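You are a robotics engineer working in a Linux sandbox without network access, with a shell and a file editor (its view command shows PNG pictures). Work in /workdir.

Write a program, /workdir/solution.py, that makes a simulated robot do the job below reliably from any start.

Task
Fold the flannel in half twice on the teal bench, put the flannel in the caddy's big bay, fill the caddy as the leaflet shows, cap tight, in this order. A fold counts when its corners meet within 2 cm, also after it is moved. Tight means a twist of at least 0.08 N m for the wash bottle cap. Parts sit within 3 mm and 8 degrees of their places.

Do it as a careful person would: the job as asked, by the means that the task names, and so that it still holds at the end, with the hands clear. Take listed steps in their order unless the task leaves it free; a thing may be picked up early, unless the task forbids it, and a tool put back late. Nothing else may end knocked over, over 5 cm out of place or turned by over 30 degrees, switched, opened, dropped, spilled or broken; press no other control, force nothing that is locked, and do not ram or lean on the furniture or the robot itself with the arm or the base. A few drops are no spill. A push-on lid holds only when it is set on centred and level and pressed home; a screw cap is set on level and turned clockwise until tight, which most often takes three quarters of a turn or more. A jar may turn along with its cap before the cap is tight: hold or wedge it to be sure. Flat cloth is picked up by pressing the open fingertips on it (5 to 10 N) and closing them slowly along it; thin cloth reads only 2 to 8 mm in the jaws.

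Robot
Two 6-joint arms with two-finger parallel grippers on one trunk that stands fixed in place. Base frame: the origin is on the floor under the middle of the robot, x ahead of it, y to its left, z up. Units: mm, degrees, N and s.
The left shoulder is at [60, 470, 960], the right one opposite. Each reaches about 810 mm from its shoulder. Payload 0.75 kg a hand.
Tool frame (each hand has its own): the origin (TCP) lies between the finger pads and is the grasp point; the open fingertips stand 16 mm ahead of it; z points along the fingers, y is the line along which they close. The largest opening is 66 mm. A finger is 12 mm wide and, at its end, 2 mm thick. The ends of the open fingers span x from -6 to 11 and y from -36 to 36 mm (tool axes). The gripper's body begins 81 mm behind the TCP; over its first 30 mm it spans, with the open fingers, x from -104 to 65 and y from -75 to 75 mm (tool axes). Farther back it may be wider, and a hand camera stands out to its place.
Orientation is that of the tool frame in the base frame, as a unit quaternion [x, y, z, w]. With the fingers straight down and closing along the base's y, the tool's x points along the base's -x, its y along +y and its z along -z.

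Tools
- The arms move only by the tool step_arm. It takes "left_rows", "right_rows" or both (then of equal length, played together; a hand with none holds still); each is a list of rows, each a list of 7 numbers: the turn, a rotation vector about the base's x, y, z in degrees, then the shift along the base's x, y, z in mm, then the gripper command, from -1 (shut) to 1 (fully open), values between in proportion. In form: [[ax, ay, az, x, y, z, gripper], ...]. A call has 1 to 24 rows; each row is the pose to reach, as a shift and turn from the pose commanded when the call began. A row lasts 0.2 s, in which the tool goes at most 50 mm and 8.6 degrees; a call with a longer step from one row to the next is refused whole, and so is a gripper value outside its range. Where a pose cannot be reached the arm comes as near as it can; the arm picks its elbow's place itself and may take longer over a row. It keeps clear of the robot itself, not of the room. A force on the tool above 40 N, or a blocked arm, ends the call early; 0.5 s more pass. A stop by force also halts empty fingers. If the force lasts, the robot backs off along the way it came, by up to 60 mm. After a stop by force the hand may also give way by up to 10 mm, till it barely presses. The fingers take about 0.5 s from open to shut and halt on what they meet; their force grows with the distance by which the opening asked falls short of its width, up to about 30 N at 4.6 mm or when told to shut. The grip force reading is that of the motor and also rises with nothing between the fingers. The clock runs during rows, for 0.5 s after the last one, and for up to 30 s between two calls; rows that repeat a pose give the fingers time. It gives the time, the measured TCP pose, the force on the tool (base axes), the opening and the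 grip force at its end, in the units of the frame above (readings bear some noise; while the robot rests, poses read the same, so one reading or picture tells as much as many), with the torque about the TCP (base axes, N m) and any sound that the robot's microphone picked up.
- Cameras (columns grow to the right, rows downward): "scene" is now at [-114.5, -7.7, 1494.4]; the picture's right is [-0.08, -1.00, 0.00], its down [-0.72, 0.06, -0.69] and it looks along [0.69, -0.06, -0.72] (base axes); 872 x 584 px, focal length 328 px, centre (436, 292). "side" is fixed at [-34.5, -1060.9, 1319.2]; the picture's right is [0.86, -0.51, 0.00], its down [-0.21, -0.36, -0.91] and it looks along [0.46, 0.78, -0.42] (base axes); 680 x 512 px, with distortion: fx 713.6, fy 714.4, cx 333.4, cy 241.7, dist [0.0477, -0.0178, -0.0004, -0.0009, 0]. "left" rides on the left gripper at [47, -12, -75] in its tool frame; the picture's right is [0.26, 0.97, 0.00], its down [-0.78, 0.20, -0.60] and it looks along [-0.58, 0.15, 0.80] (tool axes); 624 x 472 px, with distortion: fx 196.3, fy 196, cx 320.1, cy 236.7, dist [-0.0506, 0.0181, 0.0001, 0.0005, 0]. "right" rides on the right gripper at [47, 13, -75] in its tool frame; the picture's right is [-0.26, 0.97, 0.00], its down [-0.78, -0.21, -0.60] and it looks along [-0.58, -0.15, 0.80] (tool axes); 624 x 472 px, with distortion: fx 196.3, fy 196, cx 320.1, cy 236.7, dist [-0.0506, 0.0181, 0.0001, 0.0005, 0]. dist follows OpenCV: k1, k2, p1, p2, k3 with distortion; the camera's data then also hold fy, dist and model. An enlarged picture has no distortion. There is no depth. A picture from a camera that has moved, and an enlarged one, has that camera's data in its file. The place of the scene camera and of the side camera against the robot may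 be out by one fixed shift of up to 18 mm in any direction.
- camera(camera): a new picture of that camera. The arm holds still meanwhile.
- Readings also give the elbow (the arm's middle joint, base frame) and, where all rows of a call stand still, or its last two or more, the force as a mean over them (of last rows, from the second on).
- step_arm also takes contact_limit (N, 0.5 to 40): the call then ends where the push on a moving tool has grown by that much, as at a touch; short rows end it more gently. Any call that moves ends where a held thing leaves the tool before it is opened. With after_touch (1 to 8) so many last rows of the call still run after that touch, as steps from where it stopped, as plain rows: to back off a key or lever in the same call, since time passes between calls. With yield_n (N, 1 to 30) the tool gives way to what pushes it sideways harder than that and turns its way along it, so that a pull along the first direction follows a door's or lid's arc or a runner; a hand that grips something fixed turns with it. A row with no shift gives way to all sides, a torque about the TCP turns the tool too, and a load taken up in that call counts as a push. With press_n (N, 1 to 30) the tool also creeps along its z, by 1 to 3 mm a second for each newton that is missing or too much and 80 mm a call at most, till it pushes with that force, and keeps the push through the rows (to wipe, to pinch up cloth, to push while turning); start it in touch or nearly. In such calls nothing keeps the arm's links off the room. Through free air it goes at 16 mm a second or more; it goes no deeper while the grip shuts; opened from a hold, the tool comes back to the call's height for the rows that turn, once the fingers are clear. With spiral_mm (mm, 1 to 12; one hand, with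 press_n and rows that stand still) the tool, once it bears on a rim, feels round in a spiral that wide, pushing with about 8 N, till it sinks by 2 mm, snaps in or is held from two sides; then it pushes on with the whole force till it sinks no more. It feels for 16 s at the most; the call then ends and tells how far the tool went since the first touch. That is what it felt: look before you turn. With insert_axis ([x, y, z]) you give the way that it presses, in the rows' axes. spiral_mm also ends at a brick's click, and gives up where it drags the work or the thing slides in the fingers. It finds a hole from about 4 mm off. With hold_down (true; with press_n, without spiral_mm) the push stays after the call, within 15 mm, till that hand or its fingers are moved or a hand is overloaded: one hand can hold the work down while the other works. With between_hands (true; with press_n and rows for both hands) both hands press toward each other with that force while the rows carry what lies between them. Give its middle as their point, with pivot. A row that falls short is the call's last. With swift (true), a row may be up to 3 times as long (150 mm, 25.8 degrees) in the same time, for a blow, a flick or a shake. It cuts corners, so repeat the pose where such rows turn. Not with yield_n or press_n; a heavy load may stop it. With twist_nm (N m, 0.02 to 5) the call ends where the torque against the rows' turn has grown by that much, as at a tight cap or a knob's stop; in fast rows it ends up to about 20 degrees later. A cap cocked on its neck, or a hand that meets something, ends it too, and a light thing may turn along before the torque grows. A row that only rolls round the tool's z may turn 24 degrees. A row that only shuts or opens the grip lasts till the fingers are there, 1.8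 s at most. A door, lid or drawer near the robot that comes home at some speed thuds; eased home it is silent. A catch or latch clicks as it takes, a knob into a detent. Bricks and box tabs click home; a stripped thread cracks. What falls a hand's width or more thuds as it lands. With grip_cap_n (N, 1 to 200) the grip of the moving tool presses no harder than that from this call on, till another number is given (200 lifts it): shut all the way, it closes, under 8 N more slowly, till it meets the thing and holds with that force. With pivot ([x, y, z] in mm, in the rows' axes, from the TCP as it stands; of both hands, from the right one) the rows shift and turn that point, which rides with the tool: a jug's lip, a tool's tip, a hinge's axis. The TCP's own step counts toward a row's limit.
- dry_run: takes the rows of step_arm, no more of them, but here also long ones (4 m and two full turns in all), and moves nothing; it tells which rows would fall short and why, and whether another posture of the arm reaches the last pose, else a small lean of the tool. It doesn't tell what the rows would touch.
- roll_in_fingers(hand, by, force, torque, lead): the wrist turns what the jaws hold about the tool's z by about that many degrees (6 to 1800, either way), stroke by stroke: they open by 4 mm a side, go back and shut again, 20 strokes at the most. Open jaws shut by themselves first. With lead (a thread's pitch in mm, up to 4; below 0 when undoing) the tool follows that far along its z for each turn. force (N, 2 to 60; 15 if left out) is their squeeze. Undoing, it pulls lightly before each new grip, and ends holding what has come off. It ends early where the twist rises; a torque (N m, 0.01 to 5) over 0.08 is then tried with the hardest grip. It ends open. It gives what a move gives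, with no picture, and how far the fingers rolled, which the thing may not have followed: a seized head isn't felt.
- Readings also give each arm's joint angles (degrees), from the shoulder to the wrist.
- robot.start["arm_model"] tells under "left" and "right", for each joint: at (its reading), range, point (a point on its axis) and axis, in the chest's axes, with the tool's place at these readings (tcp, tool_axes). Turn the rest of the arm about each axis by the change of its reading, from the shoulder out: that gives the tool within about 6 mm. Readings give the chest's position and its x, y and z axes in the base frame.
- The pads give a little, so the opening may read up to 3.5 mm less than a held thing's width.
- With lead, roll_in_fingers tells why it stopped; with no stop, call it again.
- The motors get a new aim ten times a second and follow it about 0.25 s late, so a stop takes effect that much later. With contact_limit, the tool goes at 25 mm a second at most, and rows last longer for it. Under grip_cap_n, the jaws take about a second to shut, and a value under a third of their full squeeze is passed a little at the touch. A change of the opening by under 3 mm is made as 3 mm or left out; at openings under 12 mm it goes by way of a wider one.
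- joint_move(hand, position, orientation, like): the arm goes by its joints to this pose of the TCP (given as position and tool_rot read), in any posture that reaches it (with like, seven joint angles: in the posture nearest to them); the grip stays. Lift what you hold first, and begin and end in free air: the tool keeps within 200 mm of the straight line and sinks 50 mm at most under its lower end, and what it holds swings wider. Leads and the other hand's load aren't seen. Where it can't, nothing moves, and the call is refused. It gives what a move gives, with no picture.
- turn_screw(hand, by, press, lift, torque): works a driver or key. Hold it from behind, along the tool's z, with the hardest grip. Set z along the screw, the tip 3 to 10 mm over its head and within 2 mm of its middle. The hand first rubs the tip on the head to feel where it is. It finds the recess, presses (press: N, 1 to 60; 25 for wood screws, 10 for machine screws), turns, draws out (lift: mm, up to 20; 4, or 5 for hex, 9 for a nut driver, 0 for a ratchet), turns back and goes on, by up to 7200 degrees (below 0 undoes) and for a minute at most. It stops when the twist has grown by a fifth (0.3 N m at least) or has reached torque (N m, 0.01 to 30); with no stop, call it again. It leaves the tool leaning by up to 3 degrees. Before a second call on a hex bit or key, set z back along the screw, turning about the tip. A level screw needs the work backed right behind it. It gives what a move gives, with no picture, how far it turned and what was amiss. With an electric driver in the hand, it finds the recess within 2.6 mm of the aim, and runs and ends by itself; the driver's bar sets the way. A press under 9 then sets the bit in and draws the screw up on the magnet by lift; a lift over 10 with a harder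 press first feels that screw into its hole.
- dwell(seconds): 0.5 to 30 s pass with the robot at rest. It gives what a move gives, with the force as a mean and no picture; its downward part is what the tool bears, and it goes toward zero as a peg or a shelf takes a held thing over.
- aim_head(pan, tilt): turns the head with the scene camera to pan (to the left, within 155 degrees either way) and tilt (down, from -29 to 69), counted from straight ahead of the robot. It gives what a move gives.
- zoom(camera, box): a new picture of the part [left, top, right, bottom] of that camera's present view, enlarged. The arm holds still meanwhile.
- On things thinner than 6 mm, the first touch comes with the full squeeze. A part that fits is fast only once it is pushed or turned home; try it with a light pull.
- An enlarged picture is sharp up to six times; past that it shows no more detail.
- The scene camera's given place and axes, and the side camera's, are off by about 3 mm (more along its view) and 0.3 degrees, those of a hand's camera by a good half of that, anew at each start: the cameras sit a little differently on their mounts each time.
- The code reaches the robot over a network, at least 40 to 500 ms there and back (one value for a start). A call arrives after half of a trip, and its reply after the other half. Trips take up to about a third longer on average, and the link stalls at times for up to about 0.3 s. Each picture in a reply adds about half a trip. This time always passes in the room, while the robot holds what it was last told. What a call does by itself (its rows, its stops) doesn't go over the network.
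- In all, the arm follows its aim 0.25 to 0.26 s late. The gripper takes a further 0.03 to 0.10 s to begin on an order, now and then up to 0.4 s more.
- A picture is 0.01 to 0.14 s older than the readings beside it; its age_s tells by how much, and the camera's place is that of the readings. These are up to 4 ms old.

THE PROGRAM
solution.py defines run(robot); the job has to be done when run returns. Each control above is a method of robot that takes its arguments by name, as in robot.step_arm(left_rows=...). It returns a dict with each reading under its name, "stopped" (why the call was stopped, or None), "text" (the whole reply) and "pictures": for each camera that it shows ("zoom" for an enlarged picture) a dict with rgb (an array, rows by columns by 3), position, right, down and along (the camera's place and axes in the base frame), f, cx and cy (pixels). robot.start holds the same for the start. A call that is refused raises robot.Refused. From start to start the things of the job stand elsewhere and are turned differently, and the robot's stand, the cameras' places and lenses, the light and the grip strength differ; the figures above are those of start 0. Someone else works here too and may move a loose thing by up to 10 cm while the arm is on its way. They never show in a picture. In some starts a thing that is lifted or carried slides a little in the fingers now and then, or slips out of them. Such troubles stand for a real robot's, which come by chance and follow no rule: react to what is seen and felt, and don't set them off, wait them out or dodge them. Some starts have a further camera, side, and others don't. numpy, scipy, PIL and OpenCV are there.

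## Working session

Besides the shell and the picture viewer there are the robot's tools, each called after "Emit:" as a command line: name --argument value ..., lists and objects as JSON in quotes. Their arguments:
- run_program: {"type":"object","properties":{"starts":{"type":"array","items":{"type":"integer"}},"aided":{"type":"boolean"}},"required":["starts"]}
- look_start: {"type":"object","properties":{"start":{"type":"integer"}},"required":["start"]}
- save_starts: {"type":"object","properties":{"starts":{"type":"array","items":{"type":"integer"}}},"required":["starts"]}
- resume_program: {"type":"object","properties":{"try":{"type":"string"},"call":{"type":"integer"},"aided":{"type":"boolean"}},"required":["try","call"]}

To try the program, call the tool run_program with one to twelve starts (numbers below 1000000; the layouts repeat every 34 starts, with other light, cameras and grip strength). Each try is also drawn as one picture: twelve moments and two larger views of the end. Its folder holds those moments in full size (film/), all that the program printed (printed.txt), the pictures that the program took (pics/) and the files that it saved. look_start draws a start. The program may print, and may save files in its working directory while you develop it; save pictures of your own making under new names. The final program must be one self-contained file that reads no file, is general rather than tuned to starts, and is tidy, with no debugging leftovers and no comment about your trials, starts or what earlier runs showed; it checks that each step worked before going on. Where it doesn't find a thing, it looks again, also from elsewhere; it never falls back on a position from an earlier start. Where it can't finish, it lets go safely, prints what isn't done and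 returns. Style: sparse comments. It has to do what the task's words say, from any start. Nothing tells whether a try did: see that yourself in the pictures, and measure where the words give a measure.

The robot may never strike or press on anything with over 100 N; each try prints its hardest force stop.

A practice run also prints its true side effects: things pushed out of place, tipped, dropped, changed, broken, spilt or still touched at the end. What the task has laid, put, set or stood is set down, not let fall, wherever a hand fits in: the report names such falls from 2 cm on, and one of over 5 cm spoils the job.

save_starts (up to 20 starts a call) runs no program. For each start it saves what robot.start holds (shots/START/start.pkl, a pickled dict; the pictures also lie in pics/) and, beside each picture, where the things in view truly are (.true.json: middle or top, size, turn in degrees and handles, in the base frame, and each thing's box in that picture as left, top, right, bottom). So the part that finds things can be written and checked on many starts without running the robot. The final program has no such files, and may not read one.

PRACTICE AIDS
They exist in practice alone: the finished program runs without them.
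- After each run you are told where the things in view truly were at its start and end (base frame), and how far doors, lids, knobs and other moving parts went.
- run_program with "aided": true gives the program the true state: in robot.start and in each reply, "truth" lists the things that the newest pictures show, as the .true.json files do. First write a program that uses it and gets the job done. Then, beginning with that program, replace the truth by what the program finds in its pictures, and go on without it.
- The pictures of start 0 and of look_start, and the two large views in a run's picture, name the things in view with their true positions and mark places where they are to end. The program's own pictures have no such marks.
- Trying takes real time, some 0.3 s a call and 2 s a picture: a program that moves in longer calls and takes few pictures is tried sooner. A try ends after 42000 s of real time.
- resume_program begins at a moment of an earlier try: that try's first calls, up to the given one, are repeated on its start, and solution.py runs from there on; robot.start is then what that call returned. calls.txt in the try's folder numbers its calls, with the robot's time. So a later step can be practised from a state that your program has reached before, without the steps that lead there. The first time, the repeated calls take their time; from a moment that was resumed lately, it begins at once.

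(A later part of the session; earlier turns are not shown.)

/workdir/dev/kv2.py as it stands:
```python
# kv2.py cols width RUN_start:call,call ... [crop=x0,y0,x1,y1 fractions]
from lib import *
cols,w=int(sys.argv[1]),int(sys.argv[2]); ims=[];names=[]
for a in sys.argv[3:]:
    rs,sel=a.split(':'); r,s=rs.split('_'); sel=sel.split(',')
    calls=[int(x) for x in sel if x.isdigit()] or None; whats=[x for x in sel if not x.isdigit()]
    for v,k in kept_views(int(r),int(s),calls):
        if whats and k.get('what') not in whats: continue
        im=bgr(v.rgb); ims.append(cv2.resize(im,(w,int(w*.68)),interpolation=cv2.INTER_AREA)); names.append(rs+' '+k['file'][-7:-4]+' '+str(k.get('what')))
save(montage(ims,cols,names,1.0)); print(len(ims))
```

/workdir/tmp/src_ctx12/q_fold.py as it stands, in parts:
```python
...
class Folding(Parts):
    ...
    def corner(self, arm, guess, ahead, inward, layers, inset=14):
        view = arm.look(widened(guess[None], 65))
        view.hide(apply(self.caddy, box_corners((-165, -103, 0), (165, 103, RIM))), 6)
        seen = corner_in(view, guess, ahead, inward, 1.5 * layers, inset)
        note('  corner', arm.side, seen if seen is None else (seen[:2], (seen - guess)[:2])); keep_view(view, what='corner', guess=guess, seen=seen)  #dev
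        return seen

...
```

Emit:
run_program --starts '[1,28,5,13,3,14]' --aided true

```text
start 1: the program ran to its end; ended at 544 s after 245 calls; force stops 0; side effects: none; picture: runs/146_start1/film.png
truly, at the start (base frame, mm): flannel middle [464.0, 303.0, 741.0], its own corners [[309.0, 461.0, 741.0], [306.0, 159.0, 741.0], [610.0, 150.0, 741.0], [613.0, 453.0, 743.0]], 100% lying open; teal bench top [570.0, 130.0, 740.0], turned -90.0 degrees; caddy's big bay top [501.0, -20.0, 748.0], turned -90.0 degrees; velvet record brush middle [295.0, -239.0, 758.0], turned -92.0 degrees; record wash bottle middle [713.0, -272.0, 780.0], turned -80.0 degrees; record weight middle [364.0, -228.0, 758.0], turned 132.0 degrees; spindle adapter middle [444.0, -363.0, 749.0], turned 64.0 degrees; spindle adapter middle [470.0, -269.0, 749.0], turned 37.0 degrees; stylus brush middle [531.0, -256.0, 760.0], turned 161.0 degrees; wash bottle cap middle [359.0, -161.0, 749.0], turned -168.0 degrees; brush stand middle [545.0, -185.0, 749.0], turned 180.0 degrees; record care caddy middle [435.0, -20.0, 761.0], turned -90.0 degrees
truly, at the end (base frame, mm): flannel middle [521.0, 22.0, 756.0], its own corners [[593.0, 68.0, 749.0], [589.0, 73.0, 751.0], [588.0, 72.0, 749.0], [590.0, 71.0, 749.0]], 22% lying open; teal bench top [570.0, 130.0, 740.0], turned -90.0 degrees; caddy's big bay top [501.0, -23.0, 748.0], turned -90.0 degrees; velvet record brush middle [295.0, -239.0, 758.0], turned -92.0 degrees; record wash bottle middle [713.0, -272.0, 780.0], turned -80.0 degrees; record weight middle [364.0, -228.0, 758.0], turned 132.0 degrees; spindle adapter middle [444.0, -363.0, 749.0], turned 64.0 degrees; spindle adapter middle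 [470.0, -269.0, 749.0], turned 37.0 degrees; stylus brush middle [531.0, -256.0, 760.0], turned 161.0 degrees; wash bottle cap middle [359.0, -161.0, 749.0], turned -168.0 degrees

start 28: the program ran to its end; ended at 483 s after 245 calls; force stops 0; side effects: none; picture: runs/146_start28/film.png
truly, at the start (base frame, mm): flannel middle [492.0, 115.0, 741.0], its own corners [[315.0, 249.0, 741.0], [357.0, -50.0, 741.0], [658.0, -14.0, 741.0], [617.0, 285.0, 743.0]], 100% lying open; teal bench top [620.0, -20.0, 740.0], turned -90.0 degrees; caddy's big bay top [551.0, -170.0, 748.0], turned -90.0 degrees; velvet record brush middle [347.0, -338.0, 758.0], turned -91.0 degrees; record wash bottle middle [290.0, -314.0, 780.0], turned -92.0 degrees; record weight middle [469.0, -522.0, 758.0], turned 115.0 degrees; spindle adapter middle [569.0, -467.0, 749.0], turned 72.0 degrees; spindle adapter middle [639.0, -419.0, 749.0], turned 13.0 degrees; stylus brush middle [496.0, -316.0, 760.0], turned 131.0 degrees; wash bottle cap middle [448.0, -422.0, 749.0], turned 84.0 degrees; record care caddy middle [485.0, -170.0, 761.0], turned -90.0 degrees; brush stand middle [595.0, -335.0, 749.0], turned -180.0 degrees
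truly, at the end (base frame, mm): flannel middle [567.0, -140.0, 755.0], its own corners [[632.0, -79.0, 749.0], [633.0, -74.0, 753.0], [631.0, -74.0, 749.0], [613.0, -76.0, 749.0]], 26% lying open; teal bench top [620.0, -20.0, 740.0], turned -90.0 degrees; caddy's big bay top [552.0, -170.0, 748.0], turned -90.0 degrees; velvet record brush middle [347.0, -338.0, 758.0], turned -91.0 degrees; record wash bottle middle [290.0, -314.0, 780.0], turned -92.0 degrees; record weight middle [469.0, -522.0, 758.0], turned 115.0 degrees; spindle adapter middle [569.0, -467.0, 749.0], turned 72.0 degrees; spindle adapter middle [639.0, -419.0, 749.0], turned 13.0 degrees; stylus brush middle [496.0, -316.0, 760.0], turned 131.0 degrees; wash bottle cap middle [448.0, -422.0, 749.0], turned 84.0 degrees; brush stand middle [595.0, -335.0, 749.0], turned -180.0 degrees; record care caddy middle [485.0, -170.0, 761.0], turned -90.0 degrees

start 5: the program ran to its end; ended at 507 s after 250 calls; force stops 0; side effects: none; picture: runs/146_start5/film.png
truly, at the start (base frame, mm): flannel middle [511.0, 173.0, 741.0], its own corners [[325.0, 294.0, 741.0], [388.0, -1.0, 741.0], [686.0, 56.0, 741.0], [624.0, 352.0, 743.0]], 100% lying open; teal bench top [670.0, -20.0, 740.0], turned -90.0 degrees; caddy's big bay top [601.0, -170.0, 748.0], turned -90.0 degrees; velvet record brush middle [376.0, -417.0, 758.0], turned 109.0 degrees; record wash bottle middle [774.0, -379.0, 780.0], turned -127.0 degrees; record weight middle [617.0, -405.0, 758.0], turned -59.0 degrees; spindle adapter middle [705.0, -390.0, 749.0], turned -115.0 degrees; spindle adapter middle [484.0, -492.0, 749.0], turned -58.0 degrees; stylus brush middle [503.0, -429.0, 760.0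], turned -48.0 degrees; wash bottle cap middle [541.0, -359.0, 749.0], turned -131.0 degrees; record care caddy middle [535.0, -170.0, 761.0], turned -90.0 degrees
truly, at the end (base frame, mm): flannel middle [612.0, -138.0, 756.0], its own corners [[693.0, -76.0, 749.0], [665.0, -74.0, 753.0], [665.0, -75.0, 751.0], [668.0, -74.0, 749.0]], 23% lying open; teal bench top [670.0, -20.0, 740.0], turned -90.0 degrees; caddy's big bay top [602.0, -170.0, 748.0], turned -90.0 degrees; velvet record brush middle [376.0, -417.0, 758.0], turned 109.0 degrees; record wash bottle middle [774.0, -379.0, 780.0], turned -127.0 degrees; record weight middle [617.0, -405.0, 758.0], turned -59.0 degrees; spindle adapter middle [705.0, -390.0, 749.0], turned -115.0 degrees; spindle adapter middle [484.0, -492.0, 749.0], turned -58.0 degrees; stylus brush middle [503.0, -429.0, 760.0], turned -48.0 degrees; wash bottle cap middle [541.0, -359.0, 749.0], turned -131.0 degrees; brush stand middle [645.0, -335.0, 749.0], turned -180.0 degrees; record care caddy middle [535.0, -170.0, 761.0], turned -90.0 degrees

start 13: the program ran to its end; ended at 465 s after 228 calls; force stops 0; side effects: none; picture: runs/146_start13/film.png
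truly, at the start (base frame, mm): flannel middle [407.0, 221.0, 741.0], its own corners [[224.0, 346.0, 741.0], [281.0, 50.0, 741.0], [580.0, 100.0, 741.0], [523.0, 397.0, 743.0]], 100% lying open; teal bench top [520.0, 80.0, 740.0], turned -90.0 degrees; caddy's big bay top [451.0, -70.0, 748.0], turned -90.0 degrees; velvet record brush middle [253.0, -323.0, 758.0], turned 102.0 degrees; record wash bottle middle [326.0, -277.0, 780.0], turned -84.0 degrees; record weight middle [357.0, -422.0, 758.0], turned 125.0 degrees; spindle adapter middle [404.0, -323.0, 749.0], turned 5.0 degrees; spindle adapter middle [646.0, -256.0, 749.0], turned -81.0 degrees; stylus brush middle [387.0, -259.0, 760.0], turned 34.0 degrees; wash bottle cap middle [611.0, -397.0, 749.0], turned 51.0 degrees; brush stand middle [495.0, -235.0, 749.0], turned 180.0 degrees; record care caddy middle [385.0, -70.0, 761.0], turned -90.0 degrees; leaflet middle [683.0, 13.0, 873.0], turned -87.0 degrees
truly, at the end (base frame, mm): flannel middle [473.0, -38.0, 754.0], its own corners [[543.0, 18.0, 749.0], [537.0, 26.0, 750.0], [538.0, 24.0, 749.0], [543.0, 23.0, 749.0]], 25% lying open; teal bench top [520.0, 80.0, 740.0], turned -90.0 degrees; caddy's big bay top [451.0, -70.0, 748.0], turned -90.0 degrees; velvet record brush middle [253.0, -323.0, 758.0], turned 102.0 degrees; record wash bottle middle [326.0, -277.0, 780.0], turned -84.0 degrees; record weight middle [357.0, -422.0, 758.0], turned 125.0 degrees; spindle adapter middle [404.0, -323.0, 749.0], turned 5.0 degrees; spindle adapter middle [646.0, -256.0, 749.0], turned -81.0 degrees; stylus brush middle [387.0, -259.0, 760.0], turned 34.0 degrees; wash bottle cap middle [611.0, -397.0, 749.0], turned 51.0 degrees;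 brush stand middle [495.0, -235.0, 749.0], turned 180.0 degrees

start 3: the program ran to its end; ended at 614 s after 303 calls; force stops 0; side effects: none; picture: runs/146_start3/film.png
truly, at the start (base frame, mm): flannel middle [491.0, 261.0, 741.0], its own corners [[360.0, 440.0, 741.0], [314.0, 141.0, 741.0], [613.0, 89.0, 741.0], [659.0, 388.0, 743.0]], 100% lying open; teal bench top [620.0, 80.0, 740.0], turned -90.0 degrees; caddy's big bay top [551.0, -70.0, 748.0], turned -90.0 degrees; velvet record brush middle [344.0, -290.0, 758.0], turned 174.0 degrees; record wash bottle middle [439.0, -342.0, 780.0], turned -13.0 degrees; record weight middle [504.0, -406.0, 758.0], turned -84.0 degrees; spindle adapter middle [714.0, -255.0, 749.0], turned 42.0 degrees; spindle adapter middle [501.0, -245.0, 749.0], turned -79.0 degrees; stylus brush middle [508.0, -315.0, 760.0], turned -99.0 degrees; wash bottle cap middle [394.0, -219.0, 749.0], turned 13.0 degrees; brush stand middle [595.0, -235.0, 749.0], turned 180.0 degrees; record care caddy middle [485.0, -70.0, 761.0], turned -90.0 degrees
truly, at the end (base frame, mm): flannel middle [566.0, -30.0, 757.0], its own corners [[643.0, 4.0, 749.0], [631.0, 26.0, 751.0], [632.0, 26.0, 749.0], [643.0, 17.0, 764.0]], 24% lying open; teal bench top [620.0, 80.0, 740.0], turned -90.0 degrees; caddy's big bay top [551.0, -70.0, 748.0], turned -90.0 degrees; velvet record brush middle [344.0, -290.0, 758.0], turned 174.0 degrees; record wash bottle middle [439.0, -342.0, 780.0], turned -13.0 degrees; record weight middle [504.0, -406.0, 758.0], turned -84.0 degrees; spindle adapter middle [714.0, -255.0, 749.0], turned 42.0 degrees; spindle adapter middle [501.0, -245.0, 749.0], turned -79.0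 degrees; stylus brush middle [508.0, -315.0, 760.0], turned -99.0 degrees; wash bottle cap middle [394.0, -219.0, 749.0], turned 13.0 degrees; brush stand middle [595.0, -235.0, 749.0], turned 180.0 degrees

start 14: the program ran to its end; ended at 640 s after 276 calls; force stops 0; side effects: none; picture: runs/146_start14/film.png
truly, at the start (base frame, mm): flannel middle [460.0, 183.0, 741.0], its own corners [[253.0, 264.0, 741.0], [375.0, -12.0, 741.0], [655.0, 105.0, 744.0], [534.0, 381.0, 743.0]], 100% lying open; teal bench top [570.0, -20.0, 740.0], turned -90.0 degrees; caddy's big bay top [501.0, -170.0, 748.0], turned -90.0 degrees; velvet record brush middle [311.0, -475.0, 758.0], turned -177.0 degrees; record wash bottle middle [419.0, -541.0, 780.0], turned 42.0 degrees; record weight middle [484.0, -365.0, 758.0], turned -95.0 degrees; spindle adapter middle [546.0, -468.0, 749.0], turned 155.0 degrees; spindle adapter middle [284.0, -338.0, 749.0], turned -162.0 degrees; stylus brush middle [744.0, -343.0, 760.0], turned -31.0 degrees; wash bottle cap middle [661.0, -367.0, 749.0], turned 115.0 degrees; record care caddy middle [435.0, -170.0, 761.0], turned -90.0 degrees; brush stand middle [545.0, -335.0, 749.0], turned -180.0 degrees
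truly, at the end (base frame, mm): flannel middle [522.0, -136.0, 754.0], its own corners [[593.0, -77.0, 749.0], [590.0, -74.0, 753.0], [587.0, -74.0, 751.0], [587.0, -74.0, 749.0]], 25% lying open; teal bench top [570.0, -20.0, 740.0], turned -90.0 degrees; caddy's big bay top [502.0, -170.0, 748.0], turned -90.0 degrees; velvet record brush middle [311.0, -475.0, 758.0], turned -177.0 degrees; record wash bottle middle [419.0, -541.0, 780.0], turned 42.0 degrees; record weight middle [484.0, -365.0, 758.0], turned -95.0 degrees; spindle adapter middle [546.0, -468.0, 749.0], turned 155.0 degrees; spindle adapter middle [284.0, -338.0, 749.0], turned -162.0 degrees; stylus brush middle [744.0, -343.0, 760.0], turned -31.0 degrees; wash bottle cap middle [661.0, -367.0, 749.0], turned 115.0 degrees; brush stand middle [545.0, -335.0, 749.0], turned -180.0 degrees; record care caddy middle [435.0, -170.0, 761.0], turned -90.0 degrees
```

```bash
cd /workdir/dev && python3 pk.py 146 | cut -c1-130; for s in 1 28 5 13 3 14; do echo "$s $(grep -h 'TRUE lifted' ../runs/146_start$s/notes.txt | tail -1 | tr -d '[],' | cut -d' ' -f8-20) $(grep -h ' ridge' ../runs/146_start$s/notes.txt | tail -2 | tr -d '[],' | tr -s ' '| cut -d' ' -f5- | tr '\n' '|')"; done
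```

```text
146_start1 fAB12DC2max304 fAB11DC3max303 fAB19DC2max25 
  119 q3 y0 155x155 11,16 18,17 18,15 t25 m25 
  137 q2 y-3 175x152 12,15 20,16 19,14 t24 m26  K(-114,29,28,181)
  147 q2 y-2 177x122 0,13 1,14 2,12 t33 m14  squared 117.
  148 q2 y-2 177x122 0,13 1,14 2,12 t33 m14 
  166 q1 y-4 150x159 14,16 18,13 21,14 t21 m25 
  187 q0 y-8 161x149 13,15 25,17 23,17 t22 m30 
  207 q0 y-6 160x151 14,14 27,16 24,17 t23 m31  X
  235 q0 y5 163x167 20,14 38,13 30,13 t32 m41  K(-6,157,9,170)
  245 q1 y-2 166x127 -3,3 -5,4 -4,5 t43 m7  stowed 125.6
146_start13 fAB11DC2max304 fAB13DC3max304 fAB20DC2max34 
  110 q3 y-4 161x166 10,18 21,27 20,26 t26 m34 
  127 q2 y-4 183x151 11,19 20,28 19,28 t21 m34  K(-60,87,24,173)
  136 q2 y-1 181x131 1,17 1,23 1,23 t28 m23  squared 124.
  137 q2 y-1 181x132 1,17 1,23 1,23 t28 m23 
  156 q1 y-6 143x171 10,19 12,24 13,25 t21 m28 
  174 q0 y-5 159x140 12,18 15,23 16,26 t20 m30 
  192 q0 y-3 158x140 12,19 16,24 17,27 t20 m32  X
  219 q0 y-3 162x152 15,20 16,25 18,27 t30 m32  K(24,173,10,151)
  228 q0 y1 157x139 5,0 6,5 8,6 t31 m10  stowed 126.9
146_start14 fAB10DC5max303 fAB10DC4max302 fAB21DC6max27  STOPPED stop
  118 q3 y-1 157x160 13,16 16,22 15,16 t26 m27 
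  135 q2 y-5 179x151 12,17 14,23 14,16 t28 m27  K(-107,41,28,178)
  144 q2 y-2 177x132 -1,14 -1,17 0,12 t40 m17  squared 128.
  145 q2 y-2 178x132 -1,14 -1,17 0,12 t40 m17 
  162 q1 y-9 146x163 12,17 9,18 8,12 t25 m21 
  180 q0 y-3 152x148 11,18 9,19 7,13 t24 m21 
  201 q0 y-5 151x146 11,18 9,18 8,14 t23 m21  X
  228 q0 y-2 150x155 4,14 3,15 0,12 t29 m16  K(20,157,21,169)
  237 q0 y-3 152x145 3,6 3,6 3,4 t31 m7  K(3,149,1,139)
  246 q0 y-2 155x141 3,6 3,6 3,3 t29 m7  K(-1,140,1,135)
  256 q0 y-2 156x142 3,6 3,6 3,3 t31 m7  K(1,144,1,135)
  266 q0 y-3 156x140 3,6 3,6 3,3 t31 m7  K(1,145,1,134)
  276 q0 y-1 156x139 3,6 3,6 3,3 t30 m7  stowed 131.8
146_start28 fAB10DC4max306 fAB11DC5max305 fAB34DC14max34  STOPPED stop
  102 q3 y4 169x151 21,26 30,11 18,4 t30 m34 
  121 q2 y-6 161x163 18,28 31,12 21,6 t26 m33  K(-136,15,27,188)
  130 q2 y-3 171x128 -1,22 -3,1 0,-1 t38 m24  squared 126.
  131 q2 y-3 171x128 -1,22 -3,1 0,-1 t38 m24 
  148 q1 y-7 150x147 24,26 17,2 15,1 t25 m35 
  169 q0 y-2 152x158 25,27 33,7 28,7 t22 m37 
  188 q0 y-4 151x160 25,27 34,7 29,7 t21 m37  X
  215 q0 y5 164x167 28,23 41,5 25,2 t27 m41  K(1,166,10,165)
  225 q0 y4 169x135 13,13 14,-1 8,0 t41 m18 
  236 q0 y2 153x162 29,19 35,0 28,-2 t28 m35  K(19,170,2,152)
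  245 q0 y7 179x150 5,18 5,0 5,-2 t38 m20  stowed 121.2
146_start3 fAB13DC3max305 fAB13DC5max306 fAB23DC8max42  STOPPED stop STOPPED stop
  121 q3 y0 161x165 15,18 34,25 28,20 t24 m42 
  138 q2 y-5 178x161 16,19 37,27 31,24 t22 m46  K(-150,3,34,193)
  147 q2 y-1 183x137 7,20 8,23 8,22 t27 m24  K(-145,5,1,134)
  156 q2 y1 183x129 -1,18 1,22 0,21 t32 m22  squared 125.
  157 q2 y1 183x129 -1,18 1,22 0,21 t32 m22 
  175 q1 y-2 155x171 15,21 35,25 34,25 t21 m43 
  192 q0 y-2 166x158 18,24 38,27 35,27 t22 m47 
  209 q0 y-5 166x157 18,23 38,26 36,26 t21 m46  X
  236 q0 y-3 160x168 16,12 39,16 28,14 t33 m42  K(15,162,13,180)
  245 q1 y-2 181x135 -1,15 -2,13 0,13 t48 m30 
  256 q0 y0 156x162 19,6 44,11 38,13 t35 m45  K(29,176,0,162)
  265 q1 y-7 163x133 0,4 -1,4 -4,7 t48 m11 
  275 q0 y-2 158x165 9,5 42,15 34,17 t38 m44  K(27,170,1,164)
  284 q1 y-6 160x140 -3,6 -11,7 -10,4 t47 m24 
  294 q0 y-1 160x164 12,6 42,19 35,20 t37 m46  K(29,172,0,164)
  303 q1 y-5 160x142 -1,13 -13,21 -14,21 t43 m25  stowed 139.3
146_start5 fAB10DC3max302 fAB10DC3max305 fAB18DC5max23 
  111 q3 y4 160x158 12,13 17,16 15,11 t22 m23 
  130 q2 y-7 168x151 12,15 17,18 14,14 t21 m25  K(-140,11,35,187)
  140 q2 y-1 178x127 0,13 1,16 2,13 t34 m16  squared 127.
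  141 q2 y-1 178x128 0,13 1,16 2,13 t34 m16 
  160 q1 y-7 146x162 16,15 18,19 17,16 t20 m26 
  178 q0 y-2 161x145 16,15 18,18 16,17 t20 m26 
  195 q0 y-8 161x145 15,16 16,20 15,17 t19 m26 
  213 q0 y1 161x144 16,15 18,18 16,17 t18 m25  X
  240 q0 y17 157x145 23,13 23,18 25,17 t37 m30  K(17,170,10,153)
  250 q0 y13 161x145 7,24 7,27 8,27 t39 m28  stowed 127.8
1 392 267 27 364 257 35 373 249 24 373 254 27 top 3.20 -41.3 48.8|3.00 -46.3 46.5|
28 439 110 32 412 94 31 413 90 19 438 88 18 top 2.80 -45.0 33.7|2.10 -49.7 42.2|
5 481 111 20 471 94 21 473 90 16 478 103 18 top 4.00 -44.8 49.5|2.80 -46.0 46.0|
13 383 223 28 371 205 27 373 200 22 380 209 26 top 2.70 -39.2 50.5|3.50 -46.3 48.5|
3 447 220 29 412 215 37 410 204 20 429 211 24 top 2.90 -44.0 45.0|2.20 -50.5 40.5|
14 389 115 26 369 99 25 372 91 21 380 100 21 top 4.40 -48.7 43.5|3.70 -48.7 43.7|
```

```bash
cd /workdir
cd dev; cat > hang.py <<'E'
# hanging states: corners relative to their mean in the ridge's frame (x across, y along the ridge, z)
import sys,glob,re,numpy as np,ast
for a in sys.argv[1:]:
  for d in sorted(glob.glob('/workdir/runs/%s_*'%a)):
    out=[]
    for l in open(d+'/notes.txt'):
        if '] outline' in l: yaw=np.radians(float(l.split()[-1]))
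        if 'TRUE lifted' in l:
            P=np.array(ast.literal_eval(l[l.index('[['):l.rindex(']')+1]),float); c,s=np.cos(yaw),np.sin(yaw)
            Q=P@np.array([[c,-s,0],[s,c,0],[0,0,1]]); f=lambda v:'%d,%d,%d'%tuple(v.round())
            out.append('A-B '+f(Q[0]-Q[3])+' D-C '+f(Q[1]-Q[2]) if np.ptp(Q[:,1])>200 else '|| B '+f(Q[3]-Q[0])+' C '+f(Q[2]-Q[0])+' D '+f(Q[1]-Q[0]))
    print(d.split('/')[-1],*out)
E
python3 hang.py 123 135 136 144 146; cat ../runs/135_start24/printed.txt ../runs/136_start24/printed.txt; grep -h "TRUE flannel" ../runs/135_start24/notes.txt
```

```text
123_start22 A-B -7,3,-8 D-C -5,0,4 || B 1,-16,-3 C -23,-12,-5 D -24,-7,10
123_start24 A-B -6,3,-6 D-C -16,3,2 || B -4,-7,-6 C -18,-17,-6 D -18,-14,-2
123_start28 A-B -6,6,-7 D-C -5,-6,5 || B -7,-15,-2 C -26,-27,-9 D -38,-19,-1
123_start5 A-B -6,3,-7 D-C -12,3,3 || B -6,-11,0 C -9,-8,0 D -13,-8,3
135_start62
136_start62
144_start1 A-B -5,1,-8 D-C -7,1,5 || B -4,-10,0 C -17,-17,-1 D -20,-13,5
144_start13 A-B -7,2,-8 D-C -7,1,4 || B -4,-11,-1 C -11,-8,-3 D -12,-11,3
144_start28 A-B -7,6,-5 D-C -5,-4,6 || B -6,-10,-3 C -14,-30,-2 D -17,-21,5
144_start5 A-B -7,4,-6 D-C -4,0,4 || B 26,-74,-40 C -33,-58,-36 D -30,-16,-12
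146_start1 A-B -6,4,-8 D-C -12,1,2 || B -20,-11,0 C -21,-16,-3 D -29,-7,8
146_start13 A-B -5,7,-5 D-C -7,0,4 || B -4,-14,-2 C -12,-22,-6 D -13,-17,-1
146_start14 A-B -3,2,-8 D-C -5,-1,2 || B -10,-14,-5 C -19,-22,-5 D -21,-14,-1
146_start28 A-B -4,6,-5 D-C -5,1,2 || B -3,-22,-14 C -27,-18,-13 D -28,-14,-1
146_start3 A-B -6,4,-8 D-C -7,0,3 || B -19,-8,-5 C -38,-13,-9 D -35,-2,8
146_start5 A-B -6,7,-5 D-C -6,-5,4 || B -4,-7,-2 C -11,-19,-4 D -13,-15,1cat: ../runs/135_start24/printed.txt: No such file or directory
cat: ../runs/136_start24/printed.txt: No such file or directory
grep: ../runs/135_start24/notes.txt: No such file or directory
```

```bash
cd /workdir/dev; cat ../runs/135_start62/printed.txt ../runs/136_start62/printed.txt; grep -h "TRUE flannel\|] outline" ../runs/135_start62/notes.txt | cut -c1-150; python3 kv2.py 4 420 146_1:lifted,gathered 146_3:lifted,gathered 146_28:lifted,gathered 144_13:lifted,gathered
```

```text
L42 hung A(23,0,-8) B(37,16,4) D(10,3,-5) top173 max41 w 1.6 2.0
 slid A(20,1,0) B(13,17,4) D(15,12,0) top130 max22 w 1.6 2.0
 down A(23,-2,0) B(19,13,7) D(20,10,0) top31 max24 w 1.6 2.0
short42 A(23,-5,0) B(18,7,7) D(18,9,0) top31 max24 w 1.6 2.0
L20 hung A(22,-6,-9) B(35,3,7) D(-1,3,-7) top171 max39 w 1.6 2.0
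 slid A(22,-10,0) B(11,-6,4) D(18,10,0) top131 max24 w 1.6 2.0
 down A(24,-12,0) B(15,-6,4) D(21,9,0) top25 max27 w 1.6 2.0
L42R-12 hung A(16,1,-11) B(29,13,5) D(3,6,-10) top172 max32 w 1.6 2.0
 slid A(23,3,1) B(18,12,4) D(19,11,0) top131 max23 w 1.6 2.0
 down A(23,-1,1) B(20,9,7) D(20,9,0) top32 max23 w 1.6 2.0
laid A(24,-1,1) B(20,9,7) D(20,9,0) top34 max24 w 27.6 28.0
short A(24,-2,0) B(18,11,6) D(14,12,0) top28 max24 w 1.6 2.0
 +30 A(25,-2,0) B(19,12,7) D(15,12,0) top27 max25 w 1.6 2.0
 low A(25,0,0) B(19,13,7) D(15,12,0) top27 max25 w 1.6 2.0
 up40 A(25,0,0) B(19,13,7) D(15,12,0) top54 max25 w 1.6 2.0
 +30 A(24,0,0) B(18,13,7) D(14,12,0) top54 max24 w 1.6 2.0
 down A(25,0,0) B(20,12,6) D(16,12,0) top28 max25 w 1.6 2.0
 rdip A(25,0,0) B(20,12,7) D(16,12,0) top28 max25 w 1.6 2.0
as113 A(25,-8,0) B(12,-3,4) D(14,10,0) top83 max26 w 1.6 2.0
 down A(16,-9,0) B(3,-4,4) D(13,9,0) top27 max18 w 1.6 2.0
^^^^^^^^
  File "solution.py", line 552, in play
    raise Stopped(stop)
<run_path>.Stopped: left hand out of reach, approached as far as the arm can

12
```

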